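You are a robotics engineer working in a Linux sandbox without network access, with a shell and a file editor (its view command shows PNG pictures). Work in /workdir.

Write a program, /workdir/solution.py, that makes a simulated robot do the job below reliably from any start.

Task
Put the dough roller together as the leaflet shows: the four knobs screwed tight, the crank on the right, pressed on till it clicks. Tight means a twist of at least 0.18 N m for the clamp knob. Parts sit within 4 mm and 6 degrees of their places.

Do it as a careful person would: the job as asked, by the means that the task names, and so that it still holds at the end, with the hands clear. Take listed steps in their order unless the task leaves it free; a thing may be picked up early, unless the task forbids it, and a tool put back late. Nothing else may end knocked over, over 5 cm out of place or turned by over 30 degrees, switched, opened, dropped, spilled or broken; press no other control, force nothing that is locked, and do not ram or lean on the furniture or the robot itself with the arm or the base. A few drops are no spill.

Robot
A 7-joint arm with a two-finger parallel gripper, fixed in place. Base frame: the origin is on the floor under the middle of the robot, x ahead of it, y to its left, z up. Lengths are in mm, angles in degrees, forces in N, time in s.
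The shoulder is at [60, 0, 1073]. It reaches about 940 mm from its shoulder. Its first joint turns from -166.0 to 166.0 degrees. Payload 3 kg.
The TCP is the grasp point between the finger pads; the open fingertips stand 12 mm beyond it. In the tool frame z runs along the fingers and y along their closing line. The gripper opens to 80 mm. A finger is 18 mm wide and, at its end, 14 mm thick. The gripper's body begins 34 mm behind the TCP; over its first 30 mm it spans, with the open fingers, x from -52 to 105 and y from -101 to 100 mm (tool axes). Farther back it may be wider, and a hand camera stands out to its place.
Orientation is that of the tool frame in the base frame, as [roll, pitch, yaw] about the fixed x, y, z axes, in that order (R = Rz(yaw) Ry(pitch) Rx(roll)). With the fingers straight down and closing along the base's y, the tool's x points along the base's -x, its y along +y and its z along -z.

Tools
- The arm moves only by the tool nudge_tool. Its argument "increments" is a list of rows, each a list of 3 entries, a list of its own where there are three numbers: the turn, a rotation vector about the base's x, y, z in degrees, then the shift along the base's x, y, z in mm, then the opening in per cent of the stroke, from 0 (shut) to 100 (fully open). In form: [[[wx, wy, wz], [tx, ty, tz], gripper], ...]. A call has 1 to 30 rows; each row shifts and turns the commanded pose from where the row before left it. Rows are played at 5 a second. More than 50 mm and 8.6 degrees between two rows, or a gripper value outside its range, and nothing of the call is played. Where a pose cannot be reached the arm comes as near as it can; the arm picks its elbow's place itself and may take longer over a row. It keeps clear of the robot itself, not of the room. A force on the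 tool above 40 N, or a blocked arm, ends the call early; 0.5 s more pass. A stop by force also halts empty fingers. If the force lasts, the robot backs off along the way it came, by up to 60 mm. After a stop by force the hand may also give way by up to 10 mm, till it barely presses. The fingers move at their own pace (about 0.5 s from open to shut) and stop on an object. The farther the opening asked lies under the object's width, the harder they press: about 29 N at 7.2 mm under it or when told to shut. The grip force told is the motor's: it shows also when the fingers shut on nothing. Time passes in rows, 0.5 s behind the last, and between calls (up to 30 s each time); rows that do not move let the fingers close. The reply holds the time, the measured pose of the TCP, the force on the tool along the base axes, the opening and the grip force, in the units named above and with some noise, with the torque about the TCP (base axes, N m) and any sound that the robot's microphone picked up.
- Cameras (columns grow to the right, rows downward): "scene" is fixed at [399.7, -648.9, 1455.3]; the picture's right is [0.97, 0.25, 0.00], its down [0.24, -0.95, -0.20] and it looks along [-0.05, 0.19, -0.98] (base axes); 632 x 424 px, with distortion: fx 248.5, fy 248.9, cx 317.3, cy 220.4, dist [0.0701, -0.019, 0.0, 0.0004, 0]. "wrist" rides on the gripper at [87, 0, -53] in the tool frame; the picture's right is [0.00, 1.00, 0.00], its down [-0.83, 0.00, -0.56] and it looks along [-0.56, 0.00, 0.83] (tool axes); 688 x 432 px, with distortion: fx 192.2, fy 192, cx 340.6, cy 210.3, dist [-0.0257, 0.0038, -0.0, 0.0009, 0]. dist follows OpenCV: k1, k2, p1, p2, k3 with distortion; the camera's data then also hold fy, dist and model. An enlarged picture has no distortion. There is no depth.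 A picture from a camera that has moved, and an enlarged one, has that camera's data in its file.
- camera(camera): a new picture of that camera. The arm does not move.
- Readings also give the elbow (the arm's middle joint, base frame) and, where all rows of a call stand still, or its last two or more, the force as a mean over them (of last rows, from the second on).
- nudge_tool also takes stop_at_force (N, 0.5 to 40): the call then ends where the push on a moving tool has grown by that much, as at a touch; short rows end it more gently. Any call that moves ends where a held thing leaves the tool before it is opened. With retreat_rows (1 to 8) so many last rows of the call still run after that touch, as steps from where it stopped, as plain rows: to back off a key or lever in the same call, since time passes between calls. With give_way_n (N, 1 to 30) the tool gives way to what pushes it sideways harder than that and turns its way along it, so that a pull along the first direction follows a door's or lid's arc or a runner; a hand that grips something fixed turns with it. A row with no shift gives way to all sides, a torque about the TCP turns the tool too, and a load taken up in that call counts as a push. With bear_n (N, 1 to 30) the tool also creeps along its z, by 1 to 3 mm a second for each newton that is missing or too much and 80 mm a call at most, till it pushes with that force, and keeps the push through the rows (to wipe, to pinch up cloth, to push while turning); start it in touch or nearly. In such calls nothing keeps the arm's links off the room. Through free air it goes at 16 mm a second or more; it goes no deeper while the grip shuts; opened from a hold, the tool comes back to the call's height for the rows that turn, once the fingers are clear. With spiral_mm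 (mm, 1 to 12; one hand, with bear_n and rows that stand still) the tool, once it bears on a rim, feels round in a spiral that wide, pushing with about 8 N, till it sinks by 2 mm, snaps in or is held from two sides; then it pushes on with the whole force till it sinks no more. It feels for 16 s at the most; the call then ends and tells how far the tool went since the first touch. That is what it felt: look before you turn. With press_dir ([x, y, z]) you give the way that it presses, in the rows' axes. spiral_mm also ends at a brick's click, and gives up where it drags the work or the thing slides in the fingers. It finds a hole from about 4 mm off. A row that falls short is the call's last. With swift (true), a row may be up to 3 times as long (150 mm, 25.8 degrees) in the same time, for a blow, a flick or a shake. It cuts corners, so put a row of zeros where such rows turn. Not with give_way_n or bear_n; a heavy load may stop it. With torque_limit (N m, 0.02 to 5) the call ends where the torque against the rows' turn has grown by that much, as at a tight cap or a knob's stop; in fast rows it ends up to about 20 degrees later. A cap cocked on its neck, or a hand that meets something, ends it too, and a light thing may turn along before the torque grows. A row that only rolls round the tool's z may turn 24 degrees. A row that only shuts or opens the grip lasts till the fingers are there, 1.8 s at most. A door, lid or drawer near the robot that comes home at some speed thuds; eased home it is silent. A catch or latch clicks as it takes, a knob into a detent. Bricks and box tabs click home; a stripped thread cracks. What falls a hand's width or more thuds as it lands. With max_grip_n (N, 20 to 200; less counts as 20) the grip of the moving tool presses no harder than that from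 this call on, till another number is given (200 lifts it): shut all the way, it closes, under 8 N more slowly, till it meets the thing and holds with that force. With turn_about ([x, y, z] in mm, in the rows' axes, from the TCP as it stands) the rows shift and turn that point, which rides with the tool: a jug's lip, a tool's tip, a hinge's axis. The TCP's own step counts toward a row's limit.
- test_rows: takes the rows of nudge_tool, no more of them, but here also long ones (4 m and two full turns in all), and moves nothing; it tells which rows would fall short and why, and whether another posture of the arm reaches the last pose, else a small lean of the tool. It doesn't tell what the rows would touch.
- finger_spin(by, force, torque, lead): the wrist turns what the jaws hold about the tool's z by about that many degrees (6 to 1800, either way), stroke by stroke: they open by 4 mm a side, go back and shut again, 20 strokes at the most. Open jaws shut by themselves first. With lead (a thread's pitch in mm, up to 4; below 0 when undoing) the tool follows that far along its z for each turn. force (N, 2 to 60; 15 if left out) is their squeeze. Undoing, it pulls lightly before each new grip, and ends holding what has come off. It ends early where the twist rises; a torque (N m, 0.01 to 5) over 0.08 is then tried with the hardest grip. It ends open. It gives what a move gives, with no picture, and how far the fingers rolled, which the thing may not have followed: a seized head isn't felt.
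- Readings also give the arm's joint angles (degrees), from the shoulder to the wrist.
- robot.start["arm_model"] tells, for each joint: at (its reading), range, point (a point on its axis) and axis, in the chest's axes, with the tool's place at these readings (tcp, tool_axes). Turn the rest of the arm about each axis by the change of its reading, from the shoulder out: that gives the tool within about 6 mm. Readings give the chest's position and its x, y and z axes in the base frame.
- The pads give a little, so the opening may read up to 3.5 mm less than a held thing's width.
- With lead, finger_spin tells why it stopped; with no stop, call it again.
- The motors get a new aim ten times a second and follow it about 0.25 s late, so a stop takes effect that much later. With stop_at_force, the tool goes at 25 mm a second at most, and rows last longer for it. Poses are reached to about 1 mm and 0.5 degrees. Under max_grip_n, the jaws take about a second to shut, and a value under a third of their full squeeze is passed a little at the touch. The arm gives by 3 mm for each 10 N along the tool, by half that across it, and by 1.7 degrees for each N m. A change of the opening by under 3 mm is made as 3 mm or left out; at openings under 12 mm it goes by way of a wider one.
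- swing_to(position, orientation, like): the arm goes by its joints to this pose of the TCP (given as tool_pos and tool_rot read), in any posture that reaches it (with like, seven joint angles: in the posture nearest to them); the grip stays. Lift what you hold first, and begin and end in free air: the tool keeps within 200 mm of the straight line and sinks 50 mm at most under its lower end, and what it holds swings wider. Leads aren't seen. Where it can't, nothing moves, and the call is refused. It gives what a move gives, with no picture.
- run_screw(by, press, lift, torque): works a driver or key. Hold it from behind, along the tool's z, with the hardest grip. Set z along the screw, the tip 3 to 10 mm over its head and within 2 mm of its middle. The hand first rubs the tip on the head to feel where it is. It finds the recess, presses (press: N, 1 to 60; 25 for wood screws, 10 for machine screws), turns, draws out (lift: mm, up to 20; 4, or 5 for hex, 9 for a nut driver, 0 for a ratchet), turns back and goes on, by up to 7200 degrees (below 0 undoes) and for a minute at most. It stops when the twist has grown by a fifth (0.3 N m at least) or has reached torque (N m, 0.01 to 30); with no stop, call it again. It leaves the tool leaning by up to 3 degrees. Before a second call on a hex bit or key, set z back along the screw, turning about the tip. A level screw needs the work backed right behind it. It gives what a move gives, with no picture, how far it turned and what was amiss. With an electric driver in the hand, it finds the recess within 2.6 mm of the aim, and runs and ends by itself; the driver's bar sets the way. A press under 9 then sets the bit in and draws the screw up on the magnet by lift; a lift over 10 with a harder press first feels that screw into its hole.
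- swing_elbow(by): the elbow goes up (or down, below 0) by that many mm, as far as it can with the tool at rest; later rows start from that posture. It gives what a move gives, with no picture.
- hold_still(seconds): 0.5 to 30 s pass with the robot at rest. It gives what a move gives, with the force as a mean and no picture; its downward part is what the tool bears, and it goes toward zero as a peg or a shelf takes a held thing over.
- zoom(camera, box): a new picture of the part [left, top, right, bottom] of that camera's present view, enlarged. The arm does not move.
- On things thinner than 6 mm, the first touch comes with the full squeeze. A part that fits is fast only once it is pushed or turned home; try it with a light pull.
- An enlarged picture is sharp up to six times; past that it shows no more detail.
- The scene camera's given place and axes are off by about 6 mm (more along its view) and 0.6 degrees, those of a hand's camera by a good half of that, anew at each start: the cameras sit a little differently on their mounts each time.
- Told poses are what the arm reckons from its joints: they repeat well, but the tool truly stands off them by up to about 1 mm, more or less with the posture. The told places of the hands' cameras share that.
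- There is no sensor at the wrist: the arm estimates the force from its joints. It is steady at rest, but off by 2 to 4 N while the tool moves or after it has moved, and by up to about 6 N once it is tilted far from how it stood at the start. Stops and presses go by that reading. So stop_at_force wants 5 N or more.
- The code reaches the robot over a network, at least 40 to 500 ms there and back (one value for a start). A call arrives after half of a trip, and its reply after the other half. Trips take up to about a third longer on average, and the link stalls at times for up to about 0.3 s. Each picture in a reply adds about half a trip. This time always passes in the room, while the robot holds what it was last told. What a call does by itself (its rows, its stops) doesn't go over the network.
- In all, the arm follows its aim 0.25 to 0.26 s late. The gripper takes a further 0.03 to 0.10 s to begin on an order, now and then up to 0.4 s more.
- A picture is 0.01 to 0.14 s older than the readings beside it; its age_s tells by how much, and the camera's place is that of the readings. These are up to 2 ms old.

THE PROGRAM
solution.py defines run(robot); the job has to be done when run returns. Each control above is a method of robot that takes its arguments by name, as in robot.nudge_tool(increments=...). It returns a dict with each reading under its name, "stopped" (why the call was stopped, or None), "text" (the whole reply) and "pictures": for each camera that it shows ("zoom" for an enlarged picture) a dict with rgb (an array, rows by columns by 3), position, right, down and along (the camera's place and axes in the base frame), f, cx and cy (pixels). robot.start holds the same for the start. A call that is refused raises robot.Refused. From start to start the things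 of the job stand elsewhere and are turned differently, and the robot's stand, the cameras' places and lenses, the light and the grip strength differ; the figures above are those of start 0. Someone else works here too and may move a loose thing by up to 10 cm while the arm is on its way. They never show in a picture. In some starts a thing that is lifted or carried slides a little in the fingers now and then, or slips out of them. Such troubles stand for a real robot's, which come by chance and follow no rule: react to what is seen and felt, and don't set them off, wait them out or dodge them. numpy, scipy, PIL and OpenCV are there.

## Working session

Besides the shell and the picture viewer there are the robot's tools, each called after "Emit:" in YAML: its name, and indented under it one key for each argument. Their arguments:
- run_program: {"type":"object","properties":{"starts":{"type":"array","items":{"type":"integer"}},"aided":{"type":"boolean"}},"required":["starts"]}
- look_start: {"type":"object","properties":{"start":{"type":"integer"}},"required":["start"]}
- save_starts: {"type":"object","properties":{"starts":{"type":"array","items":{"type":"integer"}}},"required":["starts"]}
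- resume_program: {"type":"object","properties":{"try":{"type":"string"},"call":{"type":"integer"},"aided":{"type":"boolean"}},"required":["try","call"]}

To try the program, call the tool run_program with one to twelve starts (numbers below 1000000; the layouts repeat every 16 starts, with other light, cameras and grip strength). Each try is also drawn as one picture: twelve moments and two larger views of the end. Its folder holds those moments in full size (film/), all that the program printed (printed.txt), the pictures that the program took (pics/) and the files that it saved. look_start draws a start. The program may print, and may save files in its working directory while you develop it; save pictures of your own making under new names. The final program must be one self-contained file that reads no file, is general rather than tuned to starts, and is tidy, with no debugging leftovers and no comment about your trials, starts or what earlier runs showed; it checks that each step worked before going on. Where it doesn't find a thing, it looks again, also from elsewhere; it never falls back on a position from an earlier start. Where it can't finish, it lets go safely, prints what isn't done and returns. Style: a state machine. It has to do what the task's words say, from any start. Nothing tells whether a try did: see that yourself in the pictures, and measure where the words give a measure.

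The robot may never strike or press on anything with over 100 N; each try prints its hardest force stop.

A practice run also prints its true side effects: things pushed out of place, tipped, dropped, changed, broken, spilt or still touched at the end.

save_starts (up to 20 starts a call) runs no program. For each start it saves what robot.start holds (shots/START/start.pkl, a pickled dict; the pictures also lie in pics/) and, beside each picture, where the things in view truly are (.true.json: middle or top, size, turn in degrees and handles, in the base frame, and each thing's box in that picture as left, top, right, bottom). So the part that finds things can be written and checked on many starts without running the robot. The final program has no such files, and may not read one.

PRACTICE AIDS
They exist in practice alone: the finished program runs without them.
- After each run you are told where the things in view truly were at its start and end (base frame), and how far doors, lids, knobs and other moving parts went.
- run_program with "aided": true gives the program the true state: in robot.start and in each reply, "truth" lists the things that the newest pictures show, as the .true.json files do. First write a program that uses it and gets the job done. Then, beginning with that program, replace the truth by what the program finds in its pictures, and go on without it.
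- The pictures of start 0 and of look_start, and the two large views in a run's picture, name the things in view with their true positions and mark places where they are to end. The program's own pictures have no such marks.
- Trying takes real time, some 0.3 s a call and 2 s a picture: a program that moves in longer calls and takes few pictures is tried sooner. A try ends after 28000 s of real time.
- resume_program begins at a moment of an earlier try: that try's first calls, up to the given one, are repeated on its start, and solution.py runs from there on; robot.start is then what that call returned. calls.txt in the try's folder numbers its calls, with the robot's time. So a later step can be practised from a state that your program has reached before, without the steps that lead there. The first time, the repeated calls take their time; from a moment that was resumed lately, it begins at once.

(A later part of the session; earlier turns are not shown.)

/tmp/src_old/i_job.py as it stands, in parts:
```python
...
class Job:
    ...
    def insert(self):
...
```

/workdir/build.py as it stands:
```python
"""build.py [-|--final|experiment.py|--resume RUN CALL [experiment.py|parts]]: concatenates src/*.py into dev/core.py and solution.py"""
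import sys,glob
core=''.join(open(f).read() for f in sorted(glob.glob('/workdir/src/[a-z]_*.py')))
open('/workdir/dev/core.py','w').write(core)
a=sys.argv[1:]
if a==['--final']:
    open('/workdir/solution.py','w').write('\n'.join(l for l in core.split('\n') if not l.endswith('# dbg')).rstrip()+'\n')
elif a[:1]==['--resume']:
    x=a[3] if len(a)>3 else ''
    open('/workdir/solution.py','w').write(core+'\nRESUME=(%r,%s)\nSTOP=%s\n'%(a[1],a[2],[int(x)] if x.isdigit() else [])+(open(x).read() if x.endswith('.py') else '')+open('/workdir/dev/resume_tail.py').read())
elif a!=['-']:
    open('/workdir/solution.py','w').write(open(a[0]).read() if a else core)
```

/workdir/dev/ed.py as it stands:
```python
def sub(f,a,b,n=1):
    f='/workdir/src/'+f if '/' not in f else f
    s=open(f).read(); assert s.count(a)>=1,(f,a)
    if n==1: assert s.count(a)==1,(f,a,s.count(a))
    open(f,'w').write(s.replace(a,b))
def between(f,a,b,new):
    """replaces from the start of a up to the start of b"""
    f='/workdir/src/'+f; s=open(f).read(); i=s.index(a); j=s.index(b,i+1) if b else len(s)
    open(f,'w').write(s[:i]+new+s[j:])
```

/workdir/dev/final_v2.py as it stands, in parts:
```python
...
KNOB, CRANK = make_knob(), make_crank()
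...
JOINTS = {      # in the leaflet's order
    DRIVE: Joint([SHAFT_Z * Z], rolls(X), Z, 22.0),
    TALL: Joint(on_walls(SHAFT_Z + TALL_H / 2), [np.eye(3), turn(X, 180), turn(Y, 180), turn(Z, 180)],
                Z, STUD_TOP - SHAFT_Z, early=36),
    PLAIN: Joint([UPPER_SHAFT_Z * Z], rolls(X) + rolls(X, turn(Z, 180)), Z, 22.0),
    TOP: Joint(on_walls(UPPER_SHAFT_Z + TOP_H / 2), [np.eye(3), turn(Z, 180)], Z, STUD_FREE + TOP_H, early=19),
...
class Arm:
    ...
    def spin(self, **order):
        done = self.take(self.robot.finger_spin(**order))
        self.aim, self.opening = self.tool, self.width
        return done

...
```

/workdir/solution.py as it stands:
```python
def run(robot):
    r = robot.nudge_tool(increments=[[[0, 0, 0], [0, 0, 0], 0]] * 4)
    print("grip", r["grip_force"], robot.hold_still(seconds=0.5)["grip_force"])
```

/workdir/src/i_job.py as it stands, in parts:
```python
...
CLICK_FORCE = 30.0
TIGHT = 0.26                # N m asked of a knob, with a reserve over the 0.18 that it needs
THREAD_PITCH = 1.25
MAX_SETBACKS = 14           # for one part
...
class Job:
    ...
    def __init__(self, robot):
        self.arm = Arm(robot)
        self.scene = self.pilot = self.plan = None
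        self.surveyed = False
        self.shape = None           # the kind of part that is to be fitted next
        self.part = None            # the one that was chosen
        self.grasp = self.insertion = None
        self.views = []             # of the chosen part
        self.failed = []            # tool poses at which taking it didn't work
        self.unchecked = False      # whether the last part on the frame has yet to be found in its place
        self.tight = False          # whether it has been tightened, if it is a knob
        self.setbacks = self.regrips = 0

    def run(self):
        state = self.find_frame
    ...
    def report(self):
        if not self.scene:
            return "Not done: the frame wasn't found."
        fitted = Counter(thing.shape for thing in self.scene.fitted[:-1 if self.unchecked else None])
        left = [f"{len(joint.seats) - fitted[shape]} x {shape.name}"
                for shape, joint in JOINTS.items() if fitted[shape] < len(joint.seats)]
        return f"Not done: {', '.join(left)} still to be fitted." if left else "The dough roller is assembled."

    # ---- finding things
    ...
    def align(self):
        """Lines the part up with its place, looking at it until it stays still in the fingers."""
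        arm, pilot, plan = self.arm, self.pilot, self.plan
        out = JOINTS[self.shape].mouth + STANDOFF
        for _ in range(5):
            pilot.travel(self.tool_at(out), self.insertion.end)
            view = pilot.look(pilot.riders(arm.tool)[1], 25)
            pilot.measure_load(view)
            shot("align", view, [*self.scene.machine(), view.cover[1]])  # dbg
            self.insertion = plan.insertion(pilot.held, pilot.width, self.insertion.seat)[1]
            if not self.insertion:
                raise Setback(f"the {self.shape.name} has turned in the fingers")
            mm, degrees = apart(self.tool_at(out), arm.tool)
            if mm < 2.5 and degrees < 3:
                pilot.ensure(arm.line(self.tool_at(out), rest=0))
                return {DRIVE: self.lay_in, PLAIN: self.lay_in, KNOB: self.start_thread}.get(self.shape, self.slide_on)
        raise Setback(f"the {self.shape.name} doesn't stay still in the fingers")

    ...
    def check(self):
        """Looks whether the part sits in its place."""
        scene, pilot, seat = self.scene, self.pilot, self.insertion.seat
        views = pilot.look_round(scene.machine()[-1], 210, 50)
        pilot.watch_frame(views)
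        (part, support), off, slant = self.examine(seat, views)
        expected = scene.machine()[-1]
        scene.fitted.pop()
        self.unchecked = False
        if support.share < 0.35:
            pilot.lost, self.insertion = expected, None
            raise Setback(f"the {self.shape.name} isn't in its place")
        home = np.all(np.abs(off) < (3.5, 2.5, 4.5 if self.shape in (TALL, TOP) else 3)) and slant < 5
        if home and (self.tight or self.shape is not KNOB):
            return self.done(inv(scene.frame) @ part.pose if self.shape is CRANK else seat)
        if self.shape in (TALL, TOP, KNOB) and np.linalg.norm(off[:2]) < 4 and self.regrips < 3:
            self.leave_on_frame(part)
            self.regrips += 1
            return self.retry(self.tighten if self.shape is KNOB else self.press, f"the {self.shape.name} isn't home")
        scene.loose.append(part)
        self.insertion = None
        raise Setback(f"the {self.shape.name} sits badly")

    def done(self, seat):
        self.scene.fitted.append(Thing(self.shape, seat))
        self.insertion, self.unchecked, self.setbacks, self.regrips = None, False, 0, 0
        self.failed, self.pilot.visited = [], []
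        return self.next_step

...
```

Emit:
run_program:
  starts: [45,41,42,40,32,33,34,35,36,37,38,39]
  aided: true

```text
start 45: the program ran to its end; ended at 3 s after 2 calls; force stops 0; side effects: none; picture: runs/044_start45/film.png
truly, at the start (base frame, mm): roller frame middle [22.0, 550.0, 812.0], turned 19.0 degrees; drive roller middle [-218.0, 567.0, 768.0], turned 10.0 degrees; plain roller middle [-295.0, 544.0, 768.0], turned 10.0 degrees; tall bearing block middle [333.0, 589.0, 769.0], turned -116.0 degrees; top bearing block middle [280.0, 500.0, 758.0], turned 0.0 degrees; tall bearing block middle [368.0, 677.0, 769.0], turned 140.0 degrees; top bearing block middle [331.0, 448.0, 758.0], turned 7.0 degrees; clamp knob middle [412.0, 461.0, 758.0], turned 70.0 degrees; clamp knob middle [474.0, 454.0, 751.0], turned 132.0 degrees; clamp knob middle [335.0, 518.0, 758.0], turned -79.0 degrees; clamp knob middle [455.0, 530.0, 758.0], turned 110.0 degrees; crank middle [461.0, 603.0, 755.0], turned -76.0 degrees; parts board middle [360.0, 560.0, 751.0], turned 0.0 degrees
truly, at the end (base frame, mm): roller frame middle [22.0, 550.0, 812.0], turned 19.0 degrees; drive roller middle [-218.0, 567.0, 768.0], turned 10.0 degrees; plain roller middle [-295.0, 544.0, 768.0], turned 10.0 degrees; tall bearing block middle [333.0, 589.0, 769.0], turned -116.0 degrees; top bearing block middle [280.0, 500.0, 758.0], turned 0.0 degrees; tall bearing block middle [368.0, 677.0, 769.0], turned 140.0 degrees; top bearing block middle [331.0, 448.0, 758.0], turned 7.0 degrees; clamp knob middle [412.0, 461.0, 758.0], turned 70.0 degrees; clamp knob middle [474.0, 454.0, 751.0], turned 132.0 degrees; clamp knob middle [335.0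, 518.0, 758.0], turned -79.0 degrees; clamp knob middle [455.0, 530.0, 758.0], turned 110.0 degrees; crank middle [461.0, 603.0, 755.0], turned -76.0 degrees; parts board middle [360.0, 560.0, 751.0], turned 0.0 degrees
grip 30.4 31.2

start 41: the program ran to its end; ended at 3 s after 2 calls; force stops 0; side effects: none; picture: runs/044_start41/film.png
truly, at the start (base frame, mm): roller frame middle [348.0, -435.0, 812.0], turned 19.0 degrees; drive roller middle [591.0, -337.0, 768.0], turned -130.0 degrees; plain roller middle [635.0, -270.0, 768.0], turned -130.0 degrees; tall bearing block middle [271.0, -667.0, 769.0], turned -133.0 degrees; top bearing block middle [183.0, -586.0, 758.0], turned -133.0 degrees; tall bearing block middle [195.0, -711.0, 769.0], turned -138.0 degrees; top bearing block middle [291.0, -762.0, 756.0], turned 92.0 degrees; clamp knob middle [124.0, -611.0, 758.0], turned -138.0 degrees; clamp knob middle [48.0, -679.0, 758.0], turned -133.0 degrees; clamp knob middle [128.0, -679.0, 758.0], turned -133.0 degrees; clamp knob middle [99.0, -718.0, 758.0], turned -171.0 degrees; crank middle [163.0, -779.0, 784.0], turned -43.0 degrees
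truly, at the end (base frame, mm): roller frame middle [348.0, -435.0, 812.0], turned 19.0 degrees; drive roller middle [591.0, -337.0, 768.0], turned -130.0 degrees; plain roller middle [635.0, -270.0, 768.0], turned -130.0 degrees; tall bearing block middle [271.0, -667.0, 769.0], turned -133.0 degrees; top bearing block middle [183.0, -586.0, 758.0], turned -133.0 degrees; tall bearing block middle [195.0, -711.0, 769.0], turned -138.0 degrees; top bearing block middle [291.0, -762.0, 756.0], turned 92.0 degrees; clamp knob middle [124.0, -611.0, 758.0], turned -138.0 degrees; clamp knob middle [48.0, -679.0, 758.0], turned -133.0 degrees; clamp knob middle [128.0, -679.0, 758.0], turned -133.0 degrees; clamp knob middle [99.0, -718.0, 758.0], turned -171.0 degrees; crank middle [163.0, -779.0, 784.0], turned -43.0 degrees
grip 31.5 32.0

start 42: the program ran to its end; ended at 4 s after 2 calls; force stops 0; side effects: none; picture: runs/044_start42/film.png
truly, at the start (base frame, mm): roller frame middle [347.0, 467.0, 812.0], turned -50.0 degrees; drive roller middle [177.0, 647.0, 768.0], turned -54.0 degrees; plain roller middle [123.0, 706.0, 768.0], turned -54.0 degrees; tall bearing block middle [567.0, 317.0, 769.0], turned -22.0 degrees; top bearing block middle [445.0, 262.0, 758.0], turned -45.0 degrees; tall bearing block middle [609.0, 390.0, 761.0], turned 56.0 degrees; top bearing block middle [464.0, 228.0, 758.0], turned 142.0 degrees; clamp knob middle [481.0, 170.0, 758.0], turned -49.0 degrees; clamp knob middle [534.0, 124.0, 758.0], turned -45.0 degrees; clamp knob middle [588.0, 245.0, 758.0], turned 126.0 degrees; clamp knob middle [661.0, 181.0, 750.0], turned -45.0 degrees; crank middle [638.0, 235.0, 784.0], turned 45.0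 degrees; roller cradle middle [154.0, 680.0, 747.0], turned -54.0 degrees
truly, at the end (base frame, mm): roller frame middle [347.0, 467.0, 812.0], turned -50.0 degrees; drive roller middle [177.0, 647.0, 768.0], turned -54.0 degrees; plain roller middle [123.0, 706.0, 768.0], turned -54.0 degrees; tall bearing block middle [567.0, 317.0, 769.0], turned -22.0 degrees; top bearing block middle [445.0, 262.0, 758.0], turned -45.0 degrees; tall bearing block middle [609.0, 390.0, 761.0], turned 56.0 degrees; top bearing block middle [464.0, 228.0, 758.0], turned 142.0 degrees; clamp knob middle [481.0, 170.0, 758.0], turned -49.0 degrees; clamp knob middle [534.0, 124.0, 758.0], turned -45.0 degrees; clamp knob middle [588.0, 245.0, 758.0], turned 126.0 degrees; clamp knob middle [661.0, 181.0, 750.0], turned -45.0 degrees; crank middle [638.0, 235.0, 784.0], turned 45.0 degrees; roller cradle middle [154.0, 680.0, 747.0], turned -54.0 degrees
grip 24.4 24.7

start 40: the program ran to its end; ended at 3 s after 2 calls; force stops 0; side effects: none; picture: runs/044_start40/film.png
truly, at the start (base frame, mm): roller frame middle [127.0, 584.0, 812.0], turned 164.0 degrees; drive roller middle [-100.0, 590.0, 768.0], turned -12.0 degrees; plain roller middle [-180.0, 599.0, 768.0], turned -12.0 degrees; tall bearing block middle [485.0, 716.0, 769.0], turned -155.0 degrees; top bearing block middle [377.0, 496.0, 758.0], turned -166.0 degrees; tall bearing block middle [372.0, 676.0, 769.0], turned -65.0 degrees; top bearing block middle [412.0, 581.0, 758.0], turned 63.0 degrees; clamp knob middle [481.0, 505.0, 758.0], turned -2.0 degrees; clamp knob middle [535.0, 504.0, 758.0], turned -2.0 degrees; clamp knob middle [490.0, 607.0, 758.0], turned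 81.0 degrees; clamp knob middle [537.0, 562.0, 758.0], turned -2.0 degrees; crank middle [550.0, 675.0, 755.0], turned -100.0 degrees; parts board middle [458.0, 601.0, 751.0], turned -2.0 degrees
truly, at the end (base frame, mm): roller frame middle [127.0, 584.0, 812.0], turned 164.0 degrees; drive roller middle [-100.0, 590.0, 768.0], turned -12.0 degrees; plain roller middle [-180.0, 599.0, 768.0], turned -12.0 degrees; tall bearing block middle [485.0, 716.0, 769.0], turned -155.0 degrees; top bearing block middle [377.0, 496.0, 758.0], turned -166.0 degrees; tall bearing block middle [372.0, 676.0, 769.0], turned -65.0 degrees; top bearing block middle [412.0, 581.0, 758.0], turned 63.0 degrees; clamp knob middle [481.0, 505.0, 758.0], turned -2.0 degrees; clamp knob middle [535.0, 504.0, 758.0], turned -2.0 degrees; clamp knob middle [490.0, 607.0, 758.0], turned 81.0 degrees; clamp knob middle [537.0, 562.0, 758.0], turned -2.0 degrees; crank middle [550.0, 675.0, 755.0], turned -100.0 degrees; parts board middle [458.0, 601.0, 751.0], turned -2.0 degrees
grip 25.1 25.0

start 32: the program ran to its end; ended at 3 s after 2 calls; force stops 0; side effects: none; picture: runs/044_start32/film.png
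truly, at the start (base frame, mm): roller frame middle [440.0, -440.0, 812.0], turned -34.0 degrees; drive roller middle [698.0, -292.0, 768.0], turned -124.0 degrees; plain roller middle [735.0, -221.0, 768.0], turned -124.0 degrees; tall bearing block middle [345.0, -602.0, 769.0], turned 80.0 degrees; top bearing block middle [274.0, -528.0, 758.0], turned -141.0 degrees; tall bearing block middle [352.0, -728.0, 769.0], turned 115.0 degrees; top bearing block middle [225.0, -552.0, 758.0], turned -105.0 degrees; clamp knob middle [197.0, -602.0, 758.0], turned -135.0 degrees; clamp knob middle [159.0, -640.0, 758.0], turned -135.0 degrees; clamp knob middle [273.0, -651.0, 758.0], turned -180.0 degrees; clamp knob middle [200.0, -681.0, 758.0], turned -135.0 degrees; crank middle [241.0, -718.0, 759.0], turned 149.0 degrees; parts board middle [283.0, -651.0, 751.0], turned -135.0 degrees
truly, at the end (base frame, mm): roller frame middle [440.0, -440.0, 812.0], turned -34.0 degrees; drive roller middle [698.0, -292.0, 768.0], turned -124.0 degrees; plain roller middle [735.0, -221.0, 768.0], turned -124.0 degrees; tall bearing block middle [345.0, -602.0, 769.0], turned 80.0 degrees; top bearing block middle [274.0, -528.0, 758.0], turned -141.0 degrees; tall bearing block middle [352.0, -728.0, 769.0], turned 115.0 degrees; top bearing block middle [225.0, -552.0, 758.0], turned -105.0 degrees; clamp knob middle [197.0, -602.0, 758.0], turned -135.0 degrees; clamp knob middle [159.0, -640.0, 758.0], turned -135.0 degrees; clamp knob middle [273.0, -651.0, 758.0], turned -180.0 degrees; clamp knob middle [200.0, -681.0, 758.0], turned -135.0 degrees; crank middle [241.0, -718.0, 759.0], turned 149.0 degrees; parts board middle [283.0, -651.0, 751.0], turned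 -135.0 degrees
grip 23.2 22.7

start 33: the program ran to its end; ended at 3 s after 2 calls; force stops 0; side effects: none; picture: runs/044_start33/film.png
truly, at the start (base frame, mm): roller frame middle [153.0, 430.0, 812.0], turned -19.0 degrees; drive roller middle [-148.0, 499.0, 768.0], turned 15.0 degrees; plain roller middle [-223.0, 470.0, 768.0], turned 15.0 degrees; tall bearing block middle [388.0, 593.0, 761.0], turned 84.0 degrees; top bearing block middle [443.0, 505.0, 758.0], turned 25.0 degrees; tall bearing block middle [338.0, 481.0, 769.0], turned 143.0 degrees; top bearing block middle [384.0, 381.0, 758.0], turned 167.0 degrees; clamp knob middle [446.0, 358.0, 758.0], turned 4.0 degrees; clamp knob middle [513.0, 341.0, 758.0], turned -72.0 degrees; clamp knob middle [438.0, 431.0, 758.0], turned -95.0 degrees; clamp knob middle [496.0, 420.0, 758.0], turned 4.0 degrees; crank middle [532.0, 549.0, 752.0], turned 135.0 degrees; parts board middle [413.0, 451.0, 751.0], turned 4.0 degrees
truly, at the end (base frame, mm): roller frame middle [153.0, 430.0, 812.0], turned -19.0 degrees; drive roller middle [-148.0, 499.0, 768.0], turned 15.0 degrees; plain roller middle [-223.0, 470.0, 768.0], turned 15.0 degrees; tall bearing block middle [388.0, 593.0, 761.0], turned 84.0 degrees; top bearing block middle [443.0, 505.0, 758.0], turned 25.0 degrees; tall bearing block middle [338.0, 481.0, 769.0], turned 143.0 degrees; top bearing block middle [384.0, 381.0, 758.0], turned 167.0 degrees; clamp knob middle [446.0, 358.0, 758.0], turned 4.0 degrees; clamp knob middle [513.0, 341.0, 758.0], turned -72.0 degrees; clamp knob middle [438.0, 431.0, 758.0], turned -95.0 degrees; clamp knob middle [496.0, 420.0, 758.0], turned 4.0 degrees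; crank middle [532.0, 549.0, 752.0], turned 135.0 degrees; parts board middle [413.0, 451.0, 751.0], turned 4.0 degrees
grip 25.0 24.7

start 34: the program ran to its end; ended at 3 s after 2 calls; force stops 0; side effects: none; picture: runs/044_start34/film.png
truly, at the start (base frame, mm): roller frame middle [440.0, 429.0, 812.0], turned -48.0 degrees; drive roller middle [312.0, 633.0, 768.0], turned -42.0 degrees; plain roller middle [246.0, 679.0, 768.0], turned -42.0 degrees; tall bearing block middle [745.0, 264.0, 769.0], turned -44.0 degrees; top bearing block middle [587.0, 262.0, 758.0], turned -45.0 degrees; tall bearing block middle [774.0, 368.0, 766.0], turned -15.0 degrees; top bearing block middle [645.0, 327.0, 758.0], turned -95.0 degrees; clamp knob middle [640.0, 134.0, 758.0], turned -126.0 degrees; clamp knob middle [708.0, 130.0, 758.0], turned -91.0 degrees; clamp knob middle [699.0, 283.0, 758.0], turned -82.0 degrees; clamp knob middle [759.0, 147.0, 750.0], turned 48.0 degrees; crank middle [808.0, 252.0, 759.0], turned -127.0 degrees; parts board middle [686.0, 248.0, 751.0], turned -45.0 degrees
truly, at the end (base frame, mm): roller frame middle [440.0, 429.0, 812.0], turned -48.0 degrees; drive roller middle [312.0, 633.0, 768.0], turned -42.0 degrees; plain roller middle [246.0, 679.0, 768.0], turned -42.0 degrees; tall bearing block middle [745.0, 264.0, 769.0], turned -44.0 degrees; top bearing block middle [587.0, 262.0, 758.0], turned -45.0 degrees; tall bearing block middle [774.0, 368.0, 766.0], turned -15.0 degrees; top bearing block middle [645.0, 327.0, 758.0], turned -95.0 degrees; clamp knob middle [640.0, 134.0, 758.0], turned -126.0 degrees; clamp knob middle [708.0, 130.0, 758.0], turned -91.0 degrees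; clamp knob middle [699.0, 283.0, 758.0], turned -82.0 degrees; clamp knob middle [759.0, 147.0, 750.0], turned 48.0 degrees; crank middle [808.0, 252.0, 759.0], turned -127.0 degrees; parts board middle [686.0, 248.0, 751.0], turned -45.0 degrees
grip 33.4 33.1

start 35: the program ran to its end; ended at 3 s after 2 calls; force stops 0; side effects: none; picture: runs/044_start35/film.png
truly, at the start (base frame, mm): roller frame middle [559.0, 29.0, 812.0], turned 114.0 degrees; drive roller middle [601.0, 306.0, 768.0], turned -86.0 degrees; plain roller middle [586.0, 386.0, 768.0], turned -86.0 degrees; tall bearing block middle [761.0, -219.0, 765.0], turned 142.0 degrees; top bearing block middle [550.0, -180.0, 758.0], turned -90.0 degrees; tall bearing block middle [701.0, -295.0, 769.0], turned 83.0 degrees; top bearing block middle [570.0, -239.0, 758.0], turned -75.0 degrees; clamp knob middle [515.0, -286.0, 758.0], turned -90.0 degrees; clamp knob middle [515.0, -340.0, 758.0], turned -90.0 degrees; clamp knob middle [573.0, -286.0, 758.0], turned -90.0 degrees; clamp knob middle [573.0, -340.0, 758.0], turned -90.0 degrees; crank middle [727.0, -359.0, 755.0], turned -122.0 degrees
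truly, at the end (base frame, mm): roller frame middle [559.0, 29.0, 812.0], turned 114.0 degrees; drive roller middle [601.0, 306.0, 768.0], turned -86.0 degrees; plain roller middle [586.0, 386.0, 768.0], turned -86.0 degrees; tall bearing block middle [761.0, -219.0, 765.0], turned 142.0 degrees; top bearing block middle [550.0, -180.0, 758.0], turned -90.0 degrees; tall bearing block middle [701.0, -295.0, 769.0], turned 83.0 degrees; top bearing block middle [570.0, -239.0, 758.0], turned -75.0 degrees; clamp knob middle [515.0, -286.0, 758.0], turned -90.0 degrees; clamp knob middle [515.0, -340.0, 758.0], turned -90.0 degrees; clamp knob middle [573.0, -286.0, 758.0], turned -90.0 degrees; clamp knob middle [573.0, -340.0, 758.0], turned -90.0 degrees; crank middle [727.0, -359.0, 755.0], turned -122.0 degrees
grip 26.4 26.3

start 36: the program ran to its end; ended at 3 s after 2 calls; force stops 0; side effects: none; picture: runs/044_start36/film.png
truly, at the start (base frame, mm): roller frame middle [359.0, 354.0, 812.0], turned -49.0 degrees; drive roller middle [185.0, 587.0, 768.0], turned -55.0 degrees; plain roller middle [132.0, 648.0, 768.0], turned -55.0 degrees; tall bearing block middle [575.0, 250.0, 769.0], turned 70.0 degrees; top bearing block middle [478.0, 228.0, 758.0], turned -41.0 degrees; tall bearing block middle [652.0, 319.0, 769.0], turned -164.0 degrees; top bearing block middle [520.0, 192.0, 758.0], turned -41.0 degrees; clamp knob middle [544.0, 121.0, 758.0], turned -40.0 degrees; clamp knob middle [577.0, 97.0, 758.0], turned -41.0 degrees; clamp knob middle [586.0, 172.0, 758.0], turned -124.0 degrees; clamp knob middle [661.0, 168.0, 758.0], turned 45.0 degrees; crank middle [674.0, 204.0, 757.0], turned -12.0 degrees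; parts board middle [578.0, 221.0, 751.0], turned -41.0 degrees; roller cradle middle [163.0, 621.0, 747.0], turned -55.0 degrees
truly, at the end (base frame, mm): roller frame middle [359.0, 354.0, 812.0], turned -49.0 degrees; drive roller middle [185.0, 587.0, 768.0], turned -55.0 degrees; plain roller middle [132.0, 648.0, 768.0], turned -55.0 degrees; tall bearing block middle [575.0, 250.0, 769.0], turned 70.0 degrees; top bearing block middle [478.0, 228.0, 758.0], turned -41.0 degrees; tall bearing block middle [652.0, 319.0, 769.0], turned -164.0 degrees; top bearing block middle [520.0, 192.0, 758.0], turned -41.0 degrees; clamp knob middle [544.0, 121.0, 758.0], turned -40.0 degrees; clamp knob middle [577.0, 97.0, 758.0], turned -41.0 degrees; clamp knob middle [586.0, 172.0, 758.0], turned -124.0 degrees; clamp knob middle [661.0, 168.0, 758.0], turned 45.0 degrees; crank middle [674.0, 204.0, 757.0], turned -12.0 degrees; parts board middle [578.0, 221.0, 751.0], turned -41.0 degrees; roller cradle middle [163.0, 621.0, 747.0], turned -55.0 degrees
grip 27.9 28.0

start 37: the program ran to its end; ended at 3 s after 2 calls; force stops 0; side effects: none; picture: runs/044_start37/film.png
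truly, at the start (base frame, mm): roller frame middle [620.0, -31.0, 812.0], turned -97.0 degrees; drive roller middle [595.0, 193.0, 768.0], turned -82.0 degrees; plain roller middle [574.0, 271.0, 768.0], turned -82.0 degrees; tall bearing block middle [697.0, -266.0, 769.0], turned -95.0 degrees; top bearing block middle [556.0, -296.0, 758.0], turned -82.0 degrees; tall bearing block middle [658.0, -377.0, 769.0], turned 33.0 degrees; top bearing block middle [618.0, -267.0, 758.0], turned -176.0 degrees; clamp knob middle [509.0, -350.0, 758.0], turned 2.0 degrees; clamp knob middle [515.0, -440.0, 758.0], turned -90.0 degrees; clamp knob middle [573.0, -386.0, 758.0], turned -90.0 degrees; clamp knob middle [625.0, -454.0, 758.0], turned 33.0 degrees; crank middle [720.0, -444.0, 756.0], turned -121.0 degrees; parts board middle [610.0, -360.0, 751.0], turned -90.0 degrees
truly, at the end (base frame, mm): roller frame middle [620.0, -31.0, 812.0], turned -97.0 degrees; drive roller middle [595.0, 193.0, 768.0], turned -82.0 degrees; plain roller middle [574.0, 271.0, 768.0], turned -82.0 degrees; tall bearing block middle [697.0, -266.0, 769.0], turned -95.0 degrees; top bearing block middle [556.0, -296.0, 758.0], turned -82.0 degrees; tall bearing block middle [658.0, -377.0, 769.0], turned 33.0 degrees; top bearing block middle [618.0, -267.0, 758.0], turned -176.0 degrees; clamp knob middle [509.0, -350.0, 758.0], turned 2.0 degrees; clamp knob middle [515.0, -440.0, 758.0], turned -90.0 degrees; clamp knob middle [573.0, -386.0, 758.0], turned -90.0 degrees; clamp knob middle [625.0, -454.0, 758.0], turned 33.0 degrees; crank middle [720.0, -444.0, 756.0], turned -121.0 degrees; parts board middle [610.0, -360.0, 751.0], turned -90.0 degrees
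grip 27.1 26.9

start 38: the program ran to its end; ended at 3 s after 2 calls; force stops 0; side effects: none; picture: runs/044_start38/film.png
truly, at the start (base frame, mm): roller frame middle [460.0, -390.0, 812.0], turned -158.0 degrees; drive roller middle [670.0, -260.0, 768.0], turned -133.0 degrees; plain roller middle [717.0, -195.0, 768.0], turned -133.0 degrees; tall bearing block middle [240.0, -657.0, 769.0], turned 40.0 degrees; top bearing block middle [290.0, -530.0, 758.0], turned -96.0 degrees; tall bearing block middle [327.0, -752.0, 765.0], turned 90.0 degrees; top bearing block middle [223.0, -555.0, 758.0], turned -135.0 degrees; clamp knob middle [162.0, -566.0, 758.0], turned -135.0 degrees; clamp knob middle [114.0, -610.0, 758.0], turned -56.0 degrees; clamp knob middle [289.0, -637.0, 758.0], turned 106.0 degrees; clamp knob middle [165.0, -646.0, 758.0], turned -135.0 degrees; crank middle [235.0, -709.0, 784.0], turned -45.0 degrees; parts board middle [247.0, -615.0, 751.0], turned -135.0 degrees
truly, at the end (base frame, mm): roller frame middle [460.0, -390.0, 812.0], turned -158.0 degrees; drive roller middle [670.0, -260.0, 768.0], turned -133.0 degrees; plain roller middle [717.0, -195.0, 768.0], turned -133.0 degrees; tall bearing block middle [240.0, -657.0, 769.0], turned 40.0 degrees; top bearing block middle [290.0, -530.0, 758.0], turned -96.0 degrees; tall bearing block middle [327.0, -752.0, 765.0], turned 90.0 degrees; top bearing block middle [223.0, -555.0, 758.0], turned -135.0 degrees; clamp knob middle [162.0, -566.0, 758.0], turned -135.0 degrees; clamp knob middle [114.0, -610.0, 758.0], turned -56.0 degrees; clamp knob middle [289.0, -637.0, 758.0], turned 106.0 degrees; clamp knob middle [165.0, -646.0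, 758.0], turned -135.0 degrees; crank middle [235.0, -709.0, 784.0], turned -45.0 degrees; parts board middle [247.0, -615.0, 751.0], turned -135.0 degrees
grip 29.2 28.7

start 39: the program ran to its end; ended at 3 s after 2 calls; force stops 0; side effects: none; picture: runs/044_start39/film.png
truly, at the start (base frame, mm): roller frame middle [519.0, -430.0, 812.0], turned 51.0 degrees; drive roller middle [735.0, -265.0, 768.0], turned -140.0 degrees; plain roller middle [790.0, -206.0, 768.0], turned -140.0 degrees; tall bearing block middle [421.0, -605.0, 769.0], turned -56.0 degrees; top bearing block middle [368.0, -552.0, 758.0], turned -135.0 degrees; tall bearing block middle [488.0, -748.0, 748.0], turned -136.0 degrees; top bearing block middle [329.0, -590.0, 758.0], turned -135.0 degrees; clamp knob middle [268.0, -602.0, 758.0], turned -135.0 degrees; clamp knob middle [202.0, -638.0, 758.0], turned -16.0 degrees; clamp knob middle [309.0, -643.0, 758.0], turned -135.0 degrees; clamp knob middle [237.0, -707.0, 750.0], turned -57.0 degrees; crank middle [301.0, -778.0, 752.0], turned -11.0 degrees; parts board middle [354.0, -651.0, 751.0], turned -135.0 degrees
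truly, at the end (base frame, mm): roller frame middle [519.0, -430.0, 812.0], turned 51.0 degrees; drive roller middle [735.0, -265.0, 768.0], turned -140.0 degrees; plain roller middle [790.0, -206.0, 768.0], turned -140.0 degrees; tall bearing block middle [421.0, -605.0, 769.0], turned -56.0 degrees; top bearing block middle [368.0, -552.0, 758.0], turned -135.0 degrees; tall bearing block middle [488.0, -748.0, 748.0], turned -136.0 degrees; top bearing block middle [329.0, -590.0, 758.0], turned -135.0 degrees; clamp knob middle [268.0, -602.0, 758.0], turned -135.0 degrees; clamp knob middle [202.0, -638.0, 758.0], turned -16.0 degrees; clamp knob middle [309.0, -643.0, 758.0], turned -135.0 degrees; clamp knob middle [237.0, -707.0, 750.0], turned -57.0 degrees; crank middle [301.0, -778.0, 752.0], turned -11.0 degrees; parts board middle [354.0, -651.0, 751.0], turned -135.0 degrees
grip 33.3 33.3
```

```bash
cd /workdir; python3 - <<'EOF'
import sys; sys.path.insert(0,'dev')
from ed import sub
f='src/i_job.py'
sub(f,'''TIGHT = 0.26                # N m asked of a knob, with a reserve over the 0.18 that it needs
''','''# N m asked of a knob, spin by spin: always more than the 0.18 that it needs, but less and less if the fingers slip
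TWISTS = (0.26, 0.26, 0.23, 0.23, 0.22, 0.21, 0.21, 0.21)
''')
sub(f,'''        for _ in range(5):
            arm.spin(by=1800 if not reached else 90, force=20, torque=TIGHT - 0.03 * reached, lead=THREAD_PITCH)
''','''        for twist in TWISTS:
            arm.spin(by=90 if reached else 1800, force=20, torque=twist, lead=THREAD_PITCH)
''')
sub(f,'''        self.setbacks = self.regrips = 0

''','''        self.slack = 0              # knobs that are down, but on which the twist was not felt
        self.setbacks = self.regrips = 0

''')
sub(f,'''        left = [f"{len(joint.seats) - fitted[shape]} x {shape.name}"
                for shape, joint in JOINTS.items() if fitted[shape] < len(joint.seats)]
        return f"Not done: {', '.join(left)} still to be fitted." if left else "The dough roller is assembled."
''','''        left = [f"fitting {len(joint.seats) - fitted[shape]} x {shape.name}"
                for shape, joint in JOINTS.items() if fitted[shape] < len(joint.seats)]
        if self.slack:
            left.append(f"tightening {self.slack} x knob")
        return f"Not done: {', '.join(left)}." if left else "The dough roller is assembled."
''')
sub(f,'''        if home and (self.tight or self.shape is not KNOB):
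            return self.done(''','''        slack = self.shape is KNOB and not self.tight
        if home and (not slack or self.regrips >= 3):
            self.slack += slack
            return self.done(''')
EOF
python3 build.py --final; python3 dev/lint.py; python3 -c "import solution"; diff dev/final_v2.py solution.py; cp solution.py dev/final_v3.py; grep -n "regrips" solution.py
```

```text
long lines []
unused arg _width easing
undefined set()
open/dbg []
1694c1694,1695
< TIGHT = 0.26                # N m asked of a knob, with a reserve over the 0.18 that it needs
---
> # N m asked of a knob, spin by spin: always more than the 0.18 that it needs, but less and less if the fingers slip
> TWISTS = (0.26, 0.26, 0.23, 0.23, 0.22, 0.21, 0.21, 0.21)
1713a1715
>         self.slack = 0              # knobs that are down, but on which the twist was not felt
1734c1736
<         left = [f"{len(joint.seats) - fitted[shape]} x {shape.name}"
---
>         left = [f"fitting {len(joint.seats) - fitted[shape]} x {shape.name}"
1736c1738,1740
<         return f"Not done: {', '.join(left)} still to be fitted." if left else "The dough roller is assembled."
---
>         if self.slack:
>             left.append(f"tightening {self.slack} x knob")
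>         return f"Not done: {', '.join(left)}." if left else "The dough roller is assembled."
2021,2022c2025,2026
<         for _ in range(5):
<             arm.spin(by=1800 if not reached else 90, force=20, torque=TIGHT - 0.03 * reached, lead=THREAD_PITCH)
---
>         for twist in TWISTS:
>             arm.spin(by=90 if reached else 1800, force=20, torque=twist, lead=THREAD_PITCH)
2059c2063,2065
<         if home and (self.tight or self.shape is not KNOB):
---
>         slack = self.shape is KNOB and not self.tight
>         if home and (not slack or self.regrips >= 3):
>             self.slack += slack
1716:        self.setbacks = self.regrips = 0
1831:        if not self.grasp and self.regrips < 4:
1900:        self.regrips += 1
2064:        if home and (not slack or self.regrips >= 3):
2067:        if self.shape in (TALL, TOP, KNOB) and np.linalg.norm(off[:2]) < 4 and self.regrips < 3:
2069:            self.regrips += 1
2077:        self.insertion, self.unchecked, self.setbacks, self.regrips = None, False, 0, 0
```

```bash
cd /workdir; ls runs/041_start45/film | head -40; ls runs/041_start45/pics | tail -4; du -sh runs; df -h /workdir | tail -1
```

```text
00_0s.png
01_37s.png
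02_105s.png
03_147s.png
04_211s.png
05_294s.png
06_410s.png
07_567s.png
08_941s.png
09_1140s.png
10_1353s.png
11_1521s.png
619_zoom.json
619_zoom.png
622_zoom.json
622_zoom.png
2.7G	runs
/dev/vda        252G  4.2G   78G   6% /
```

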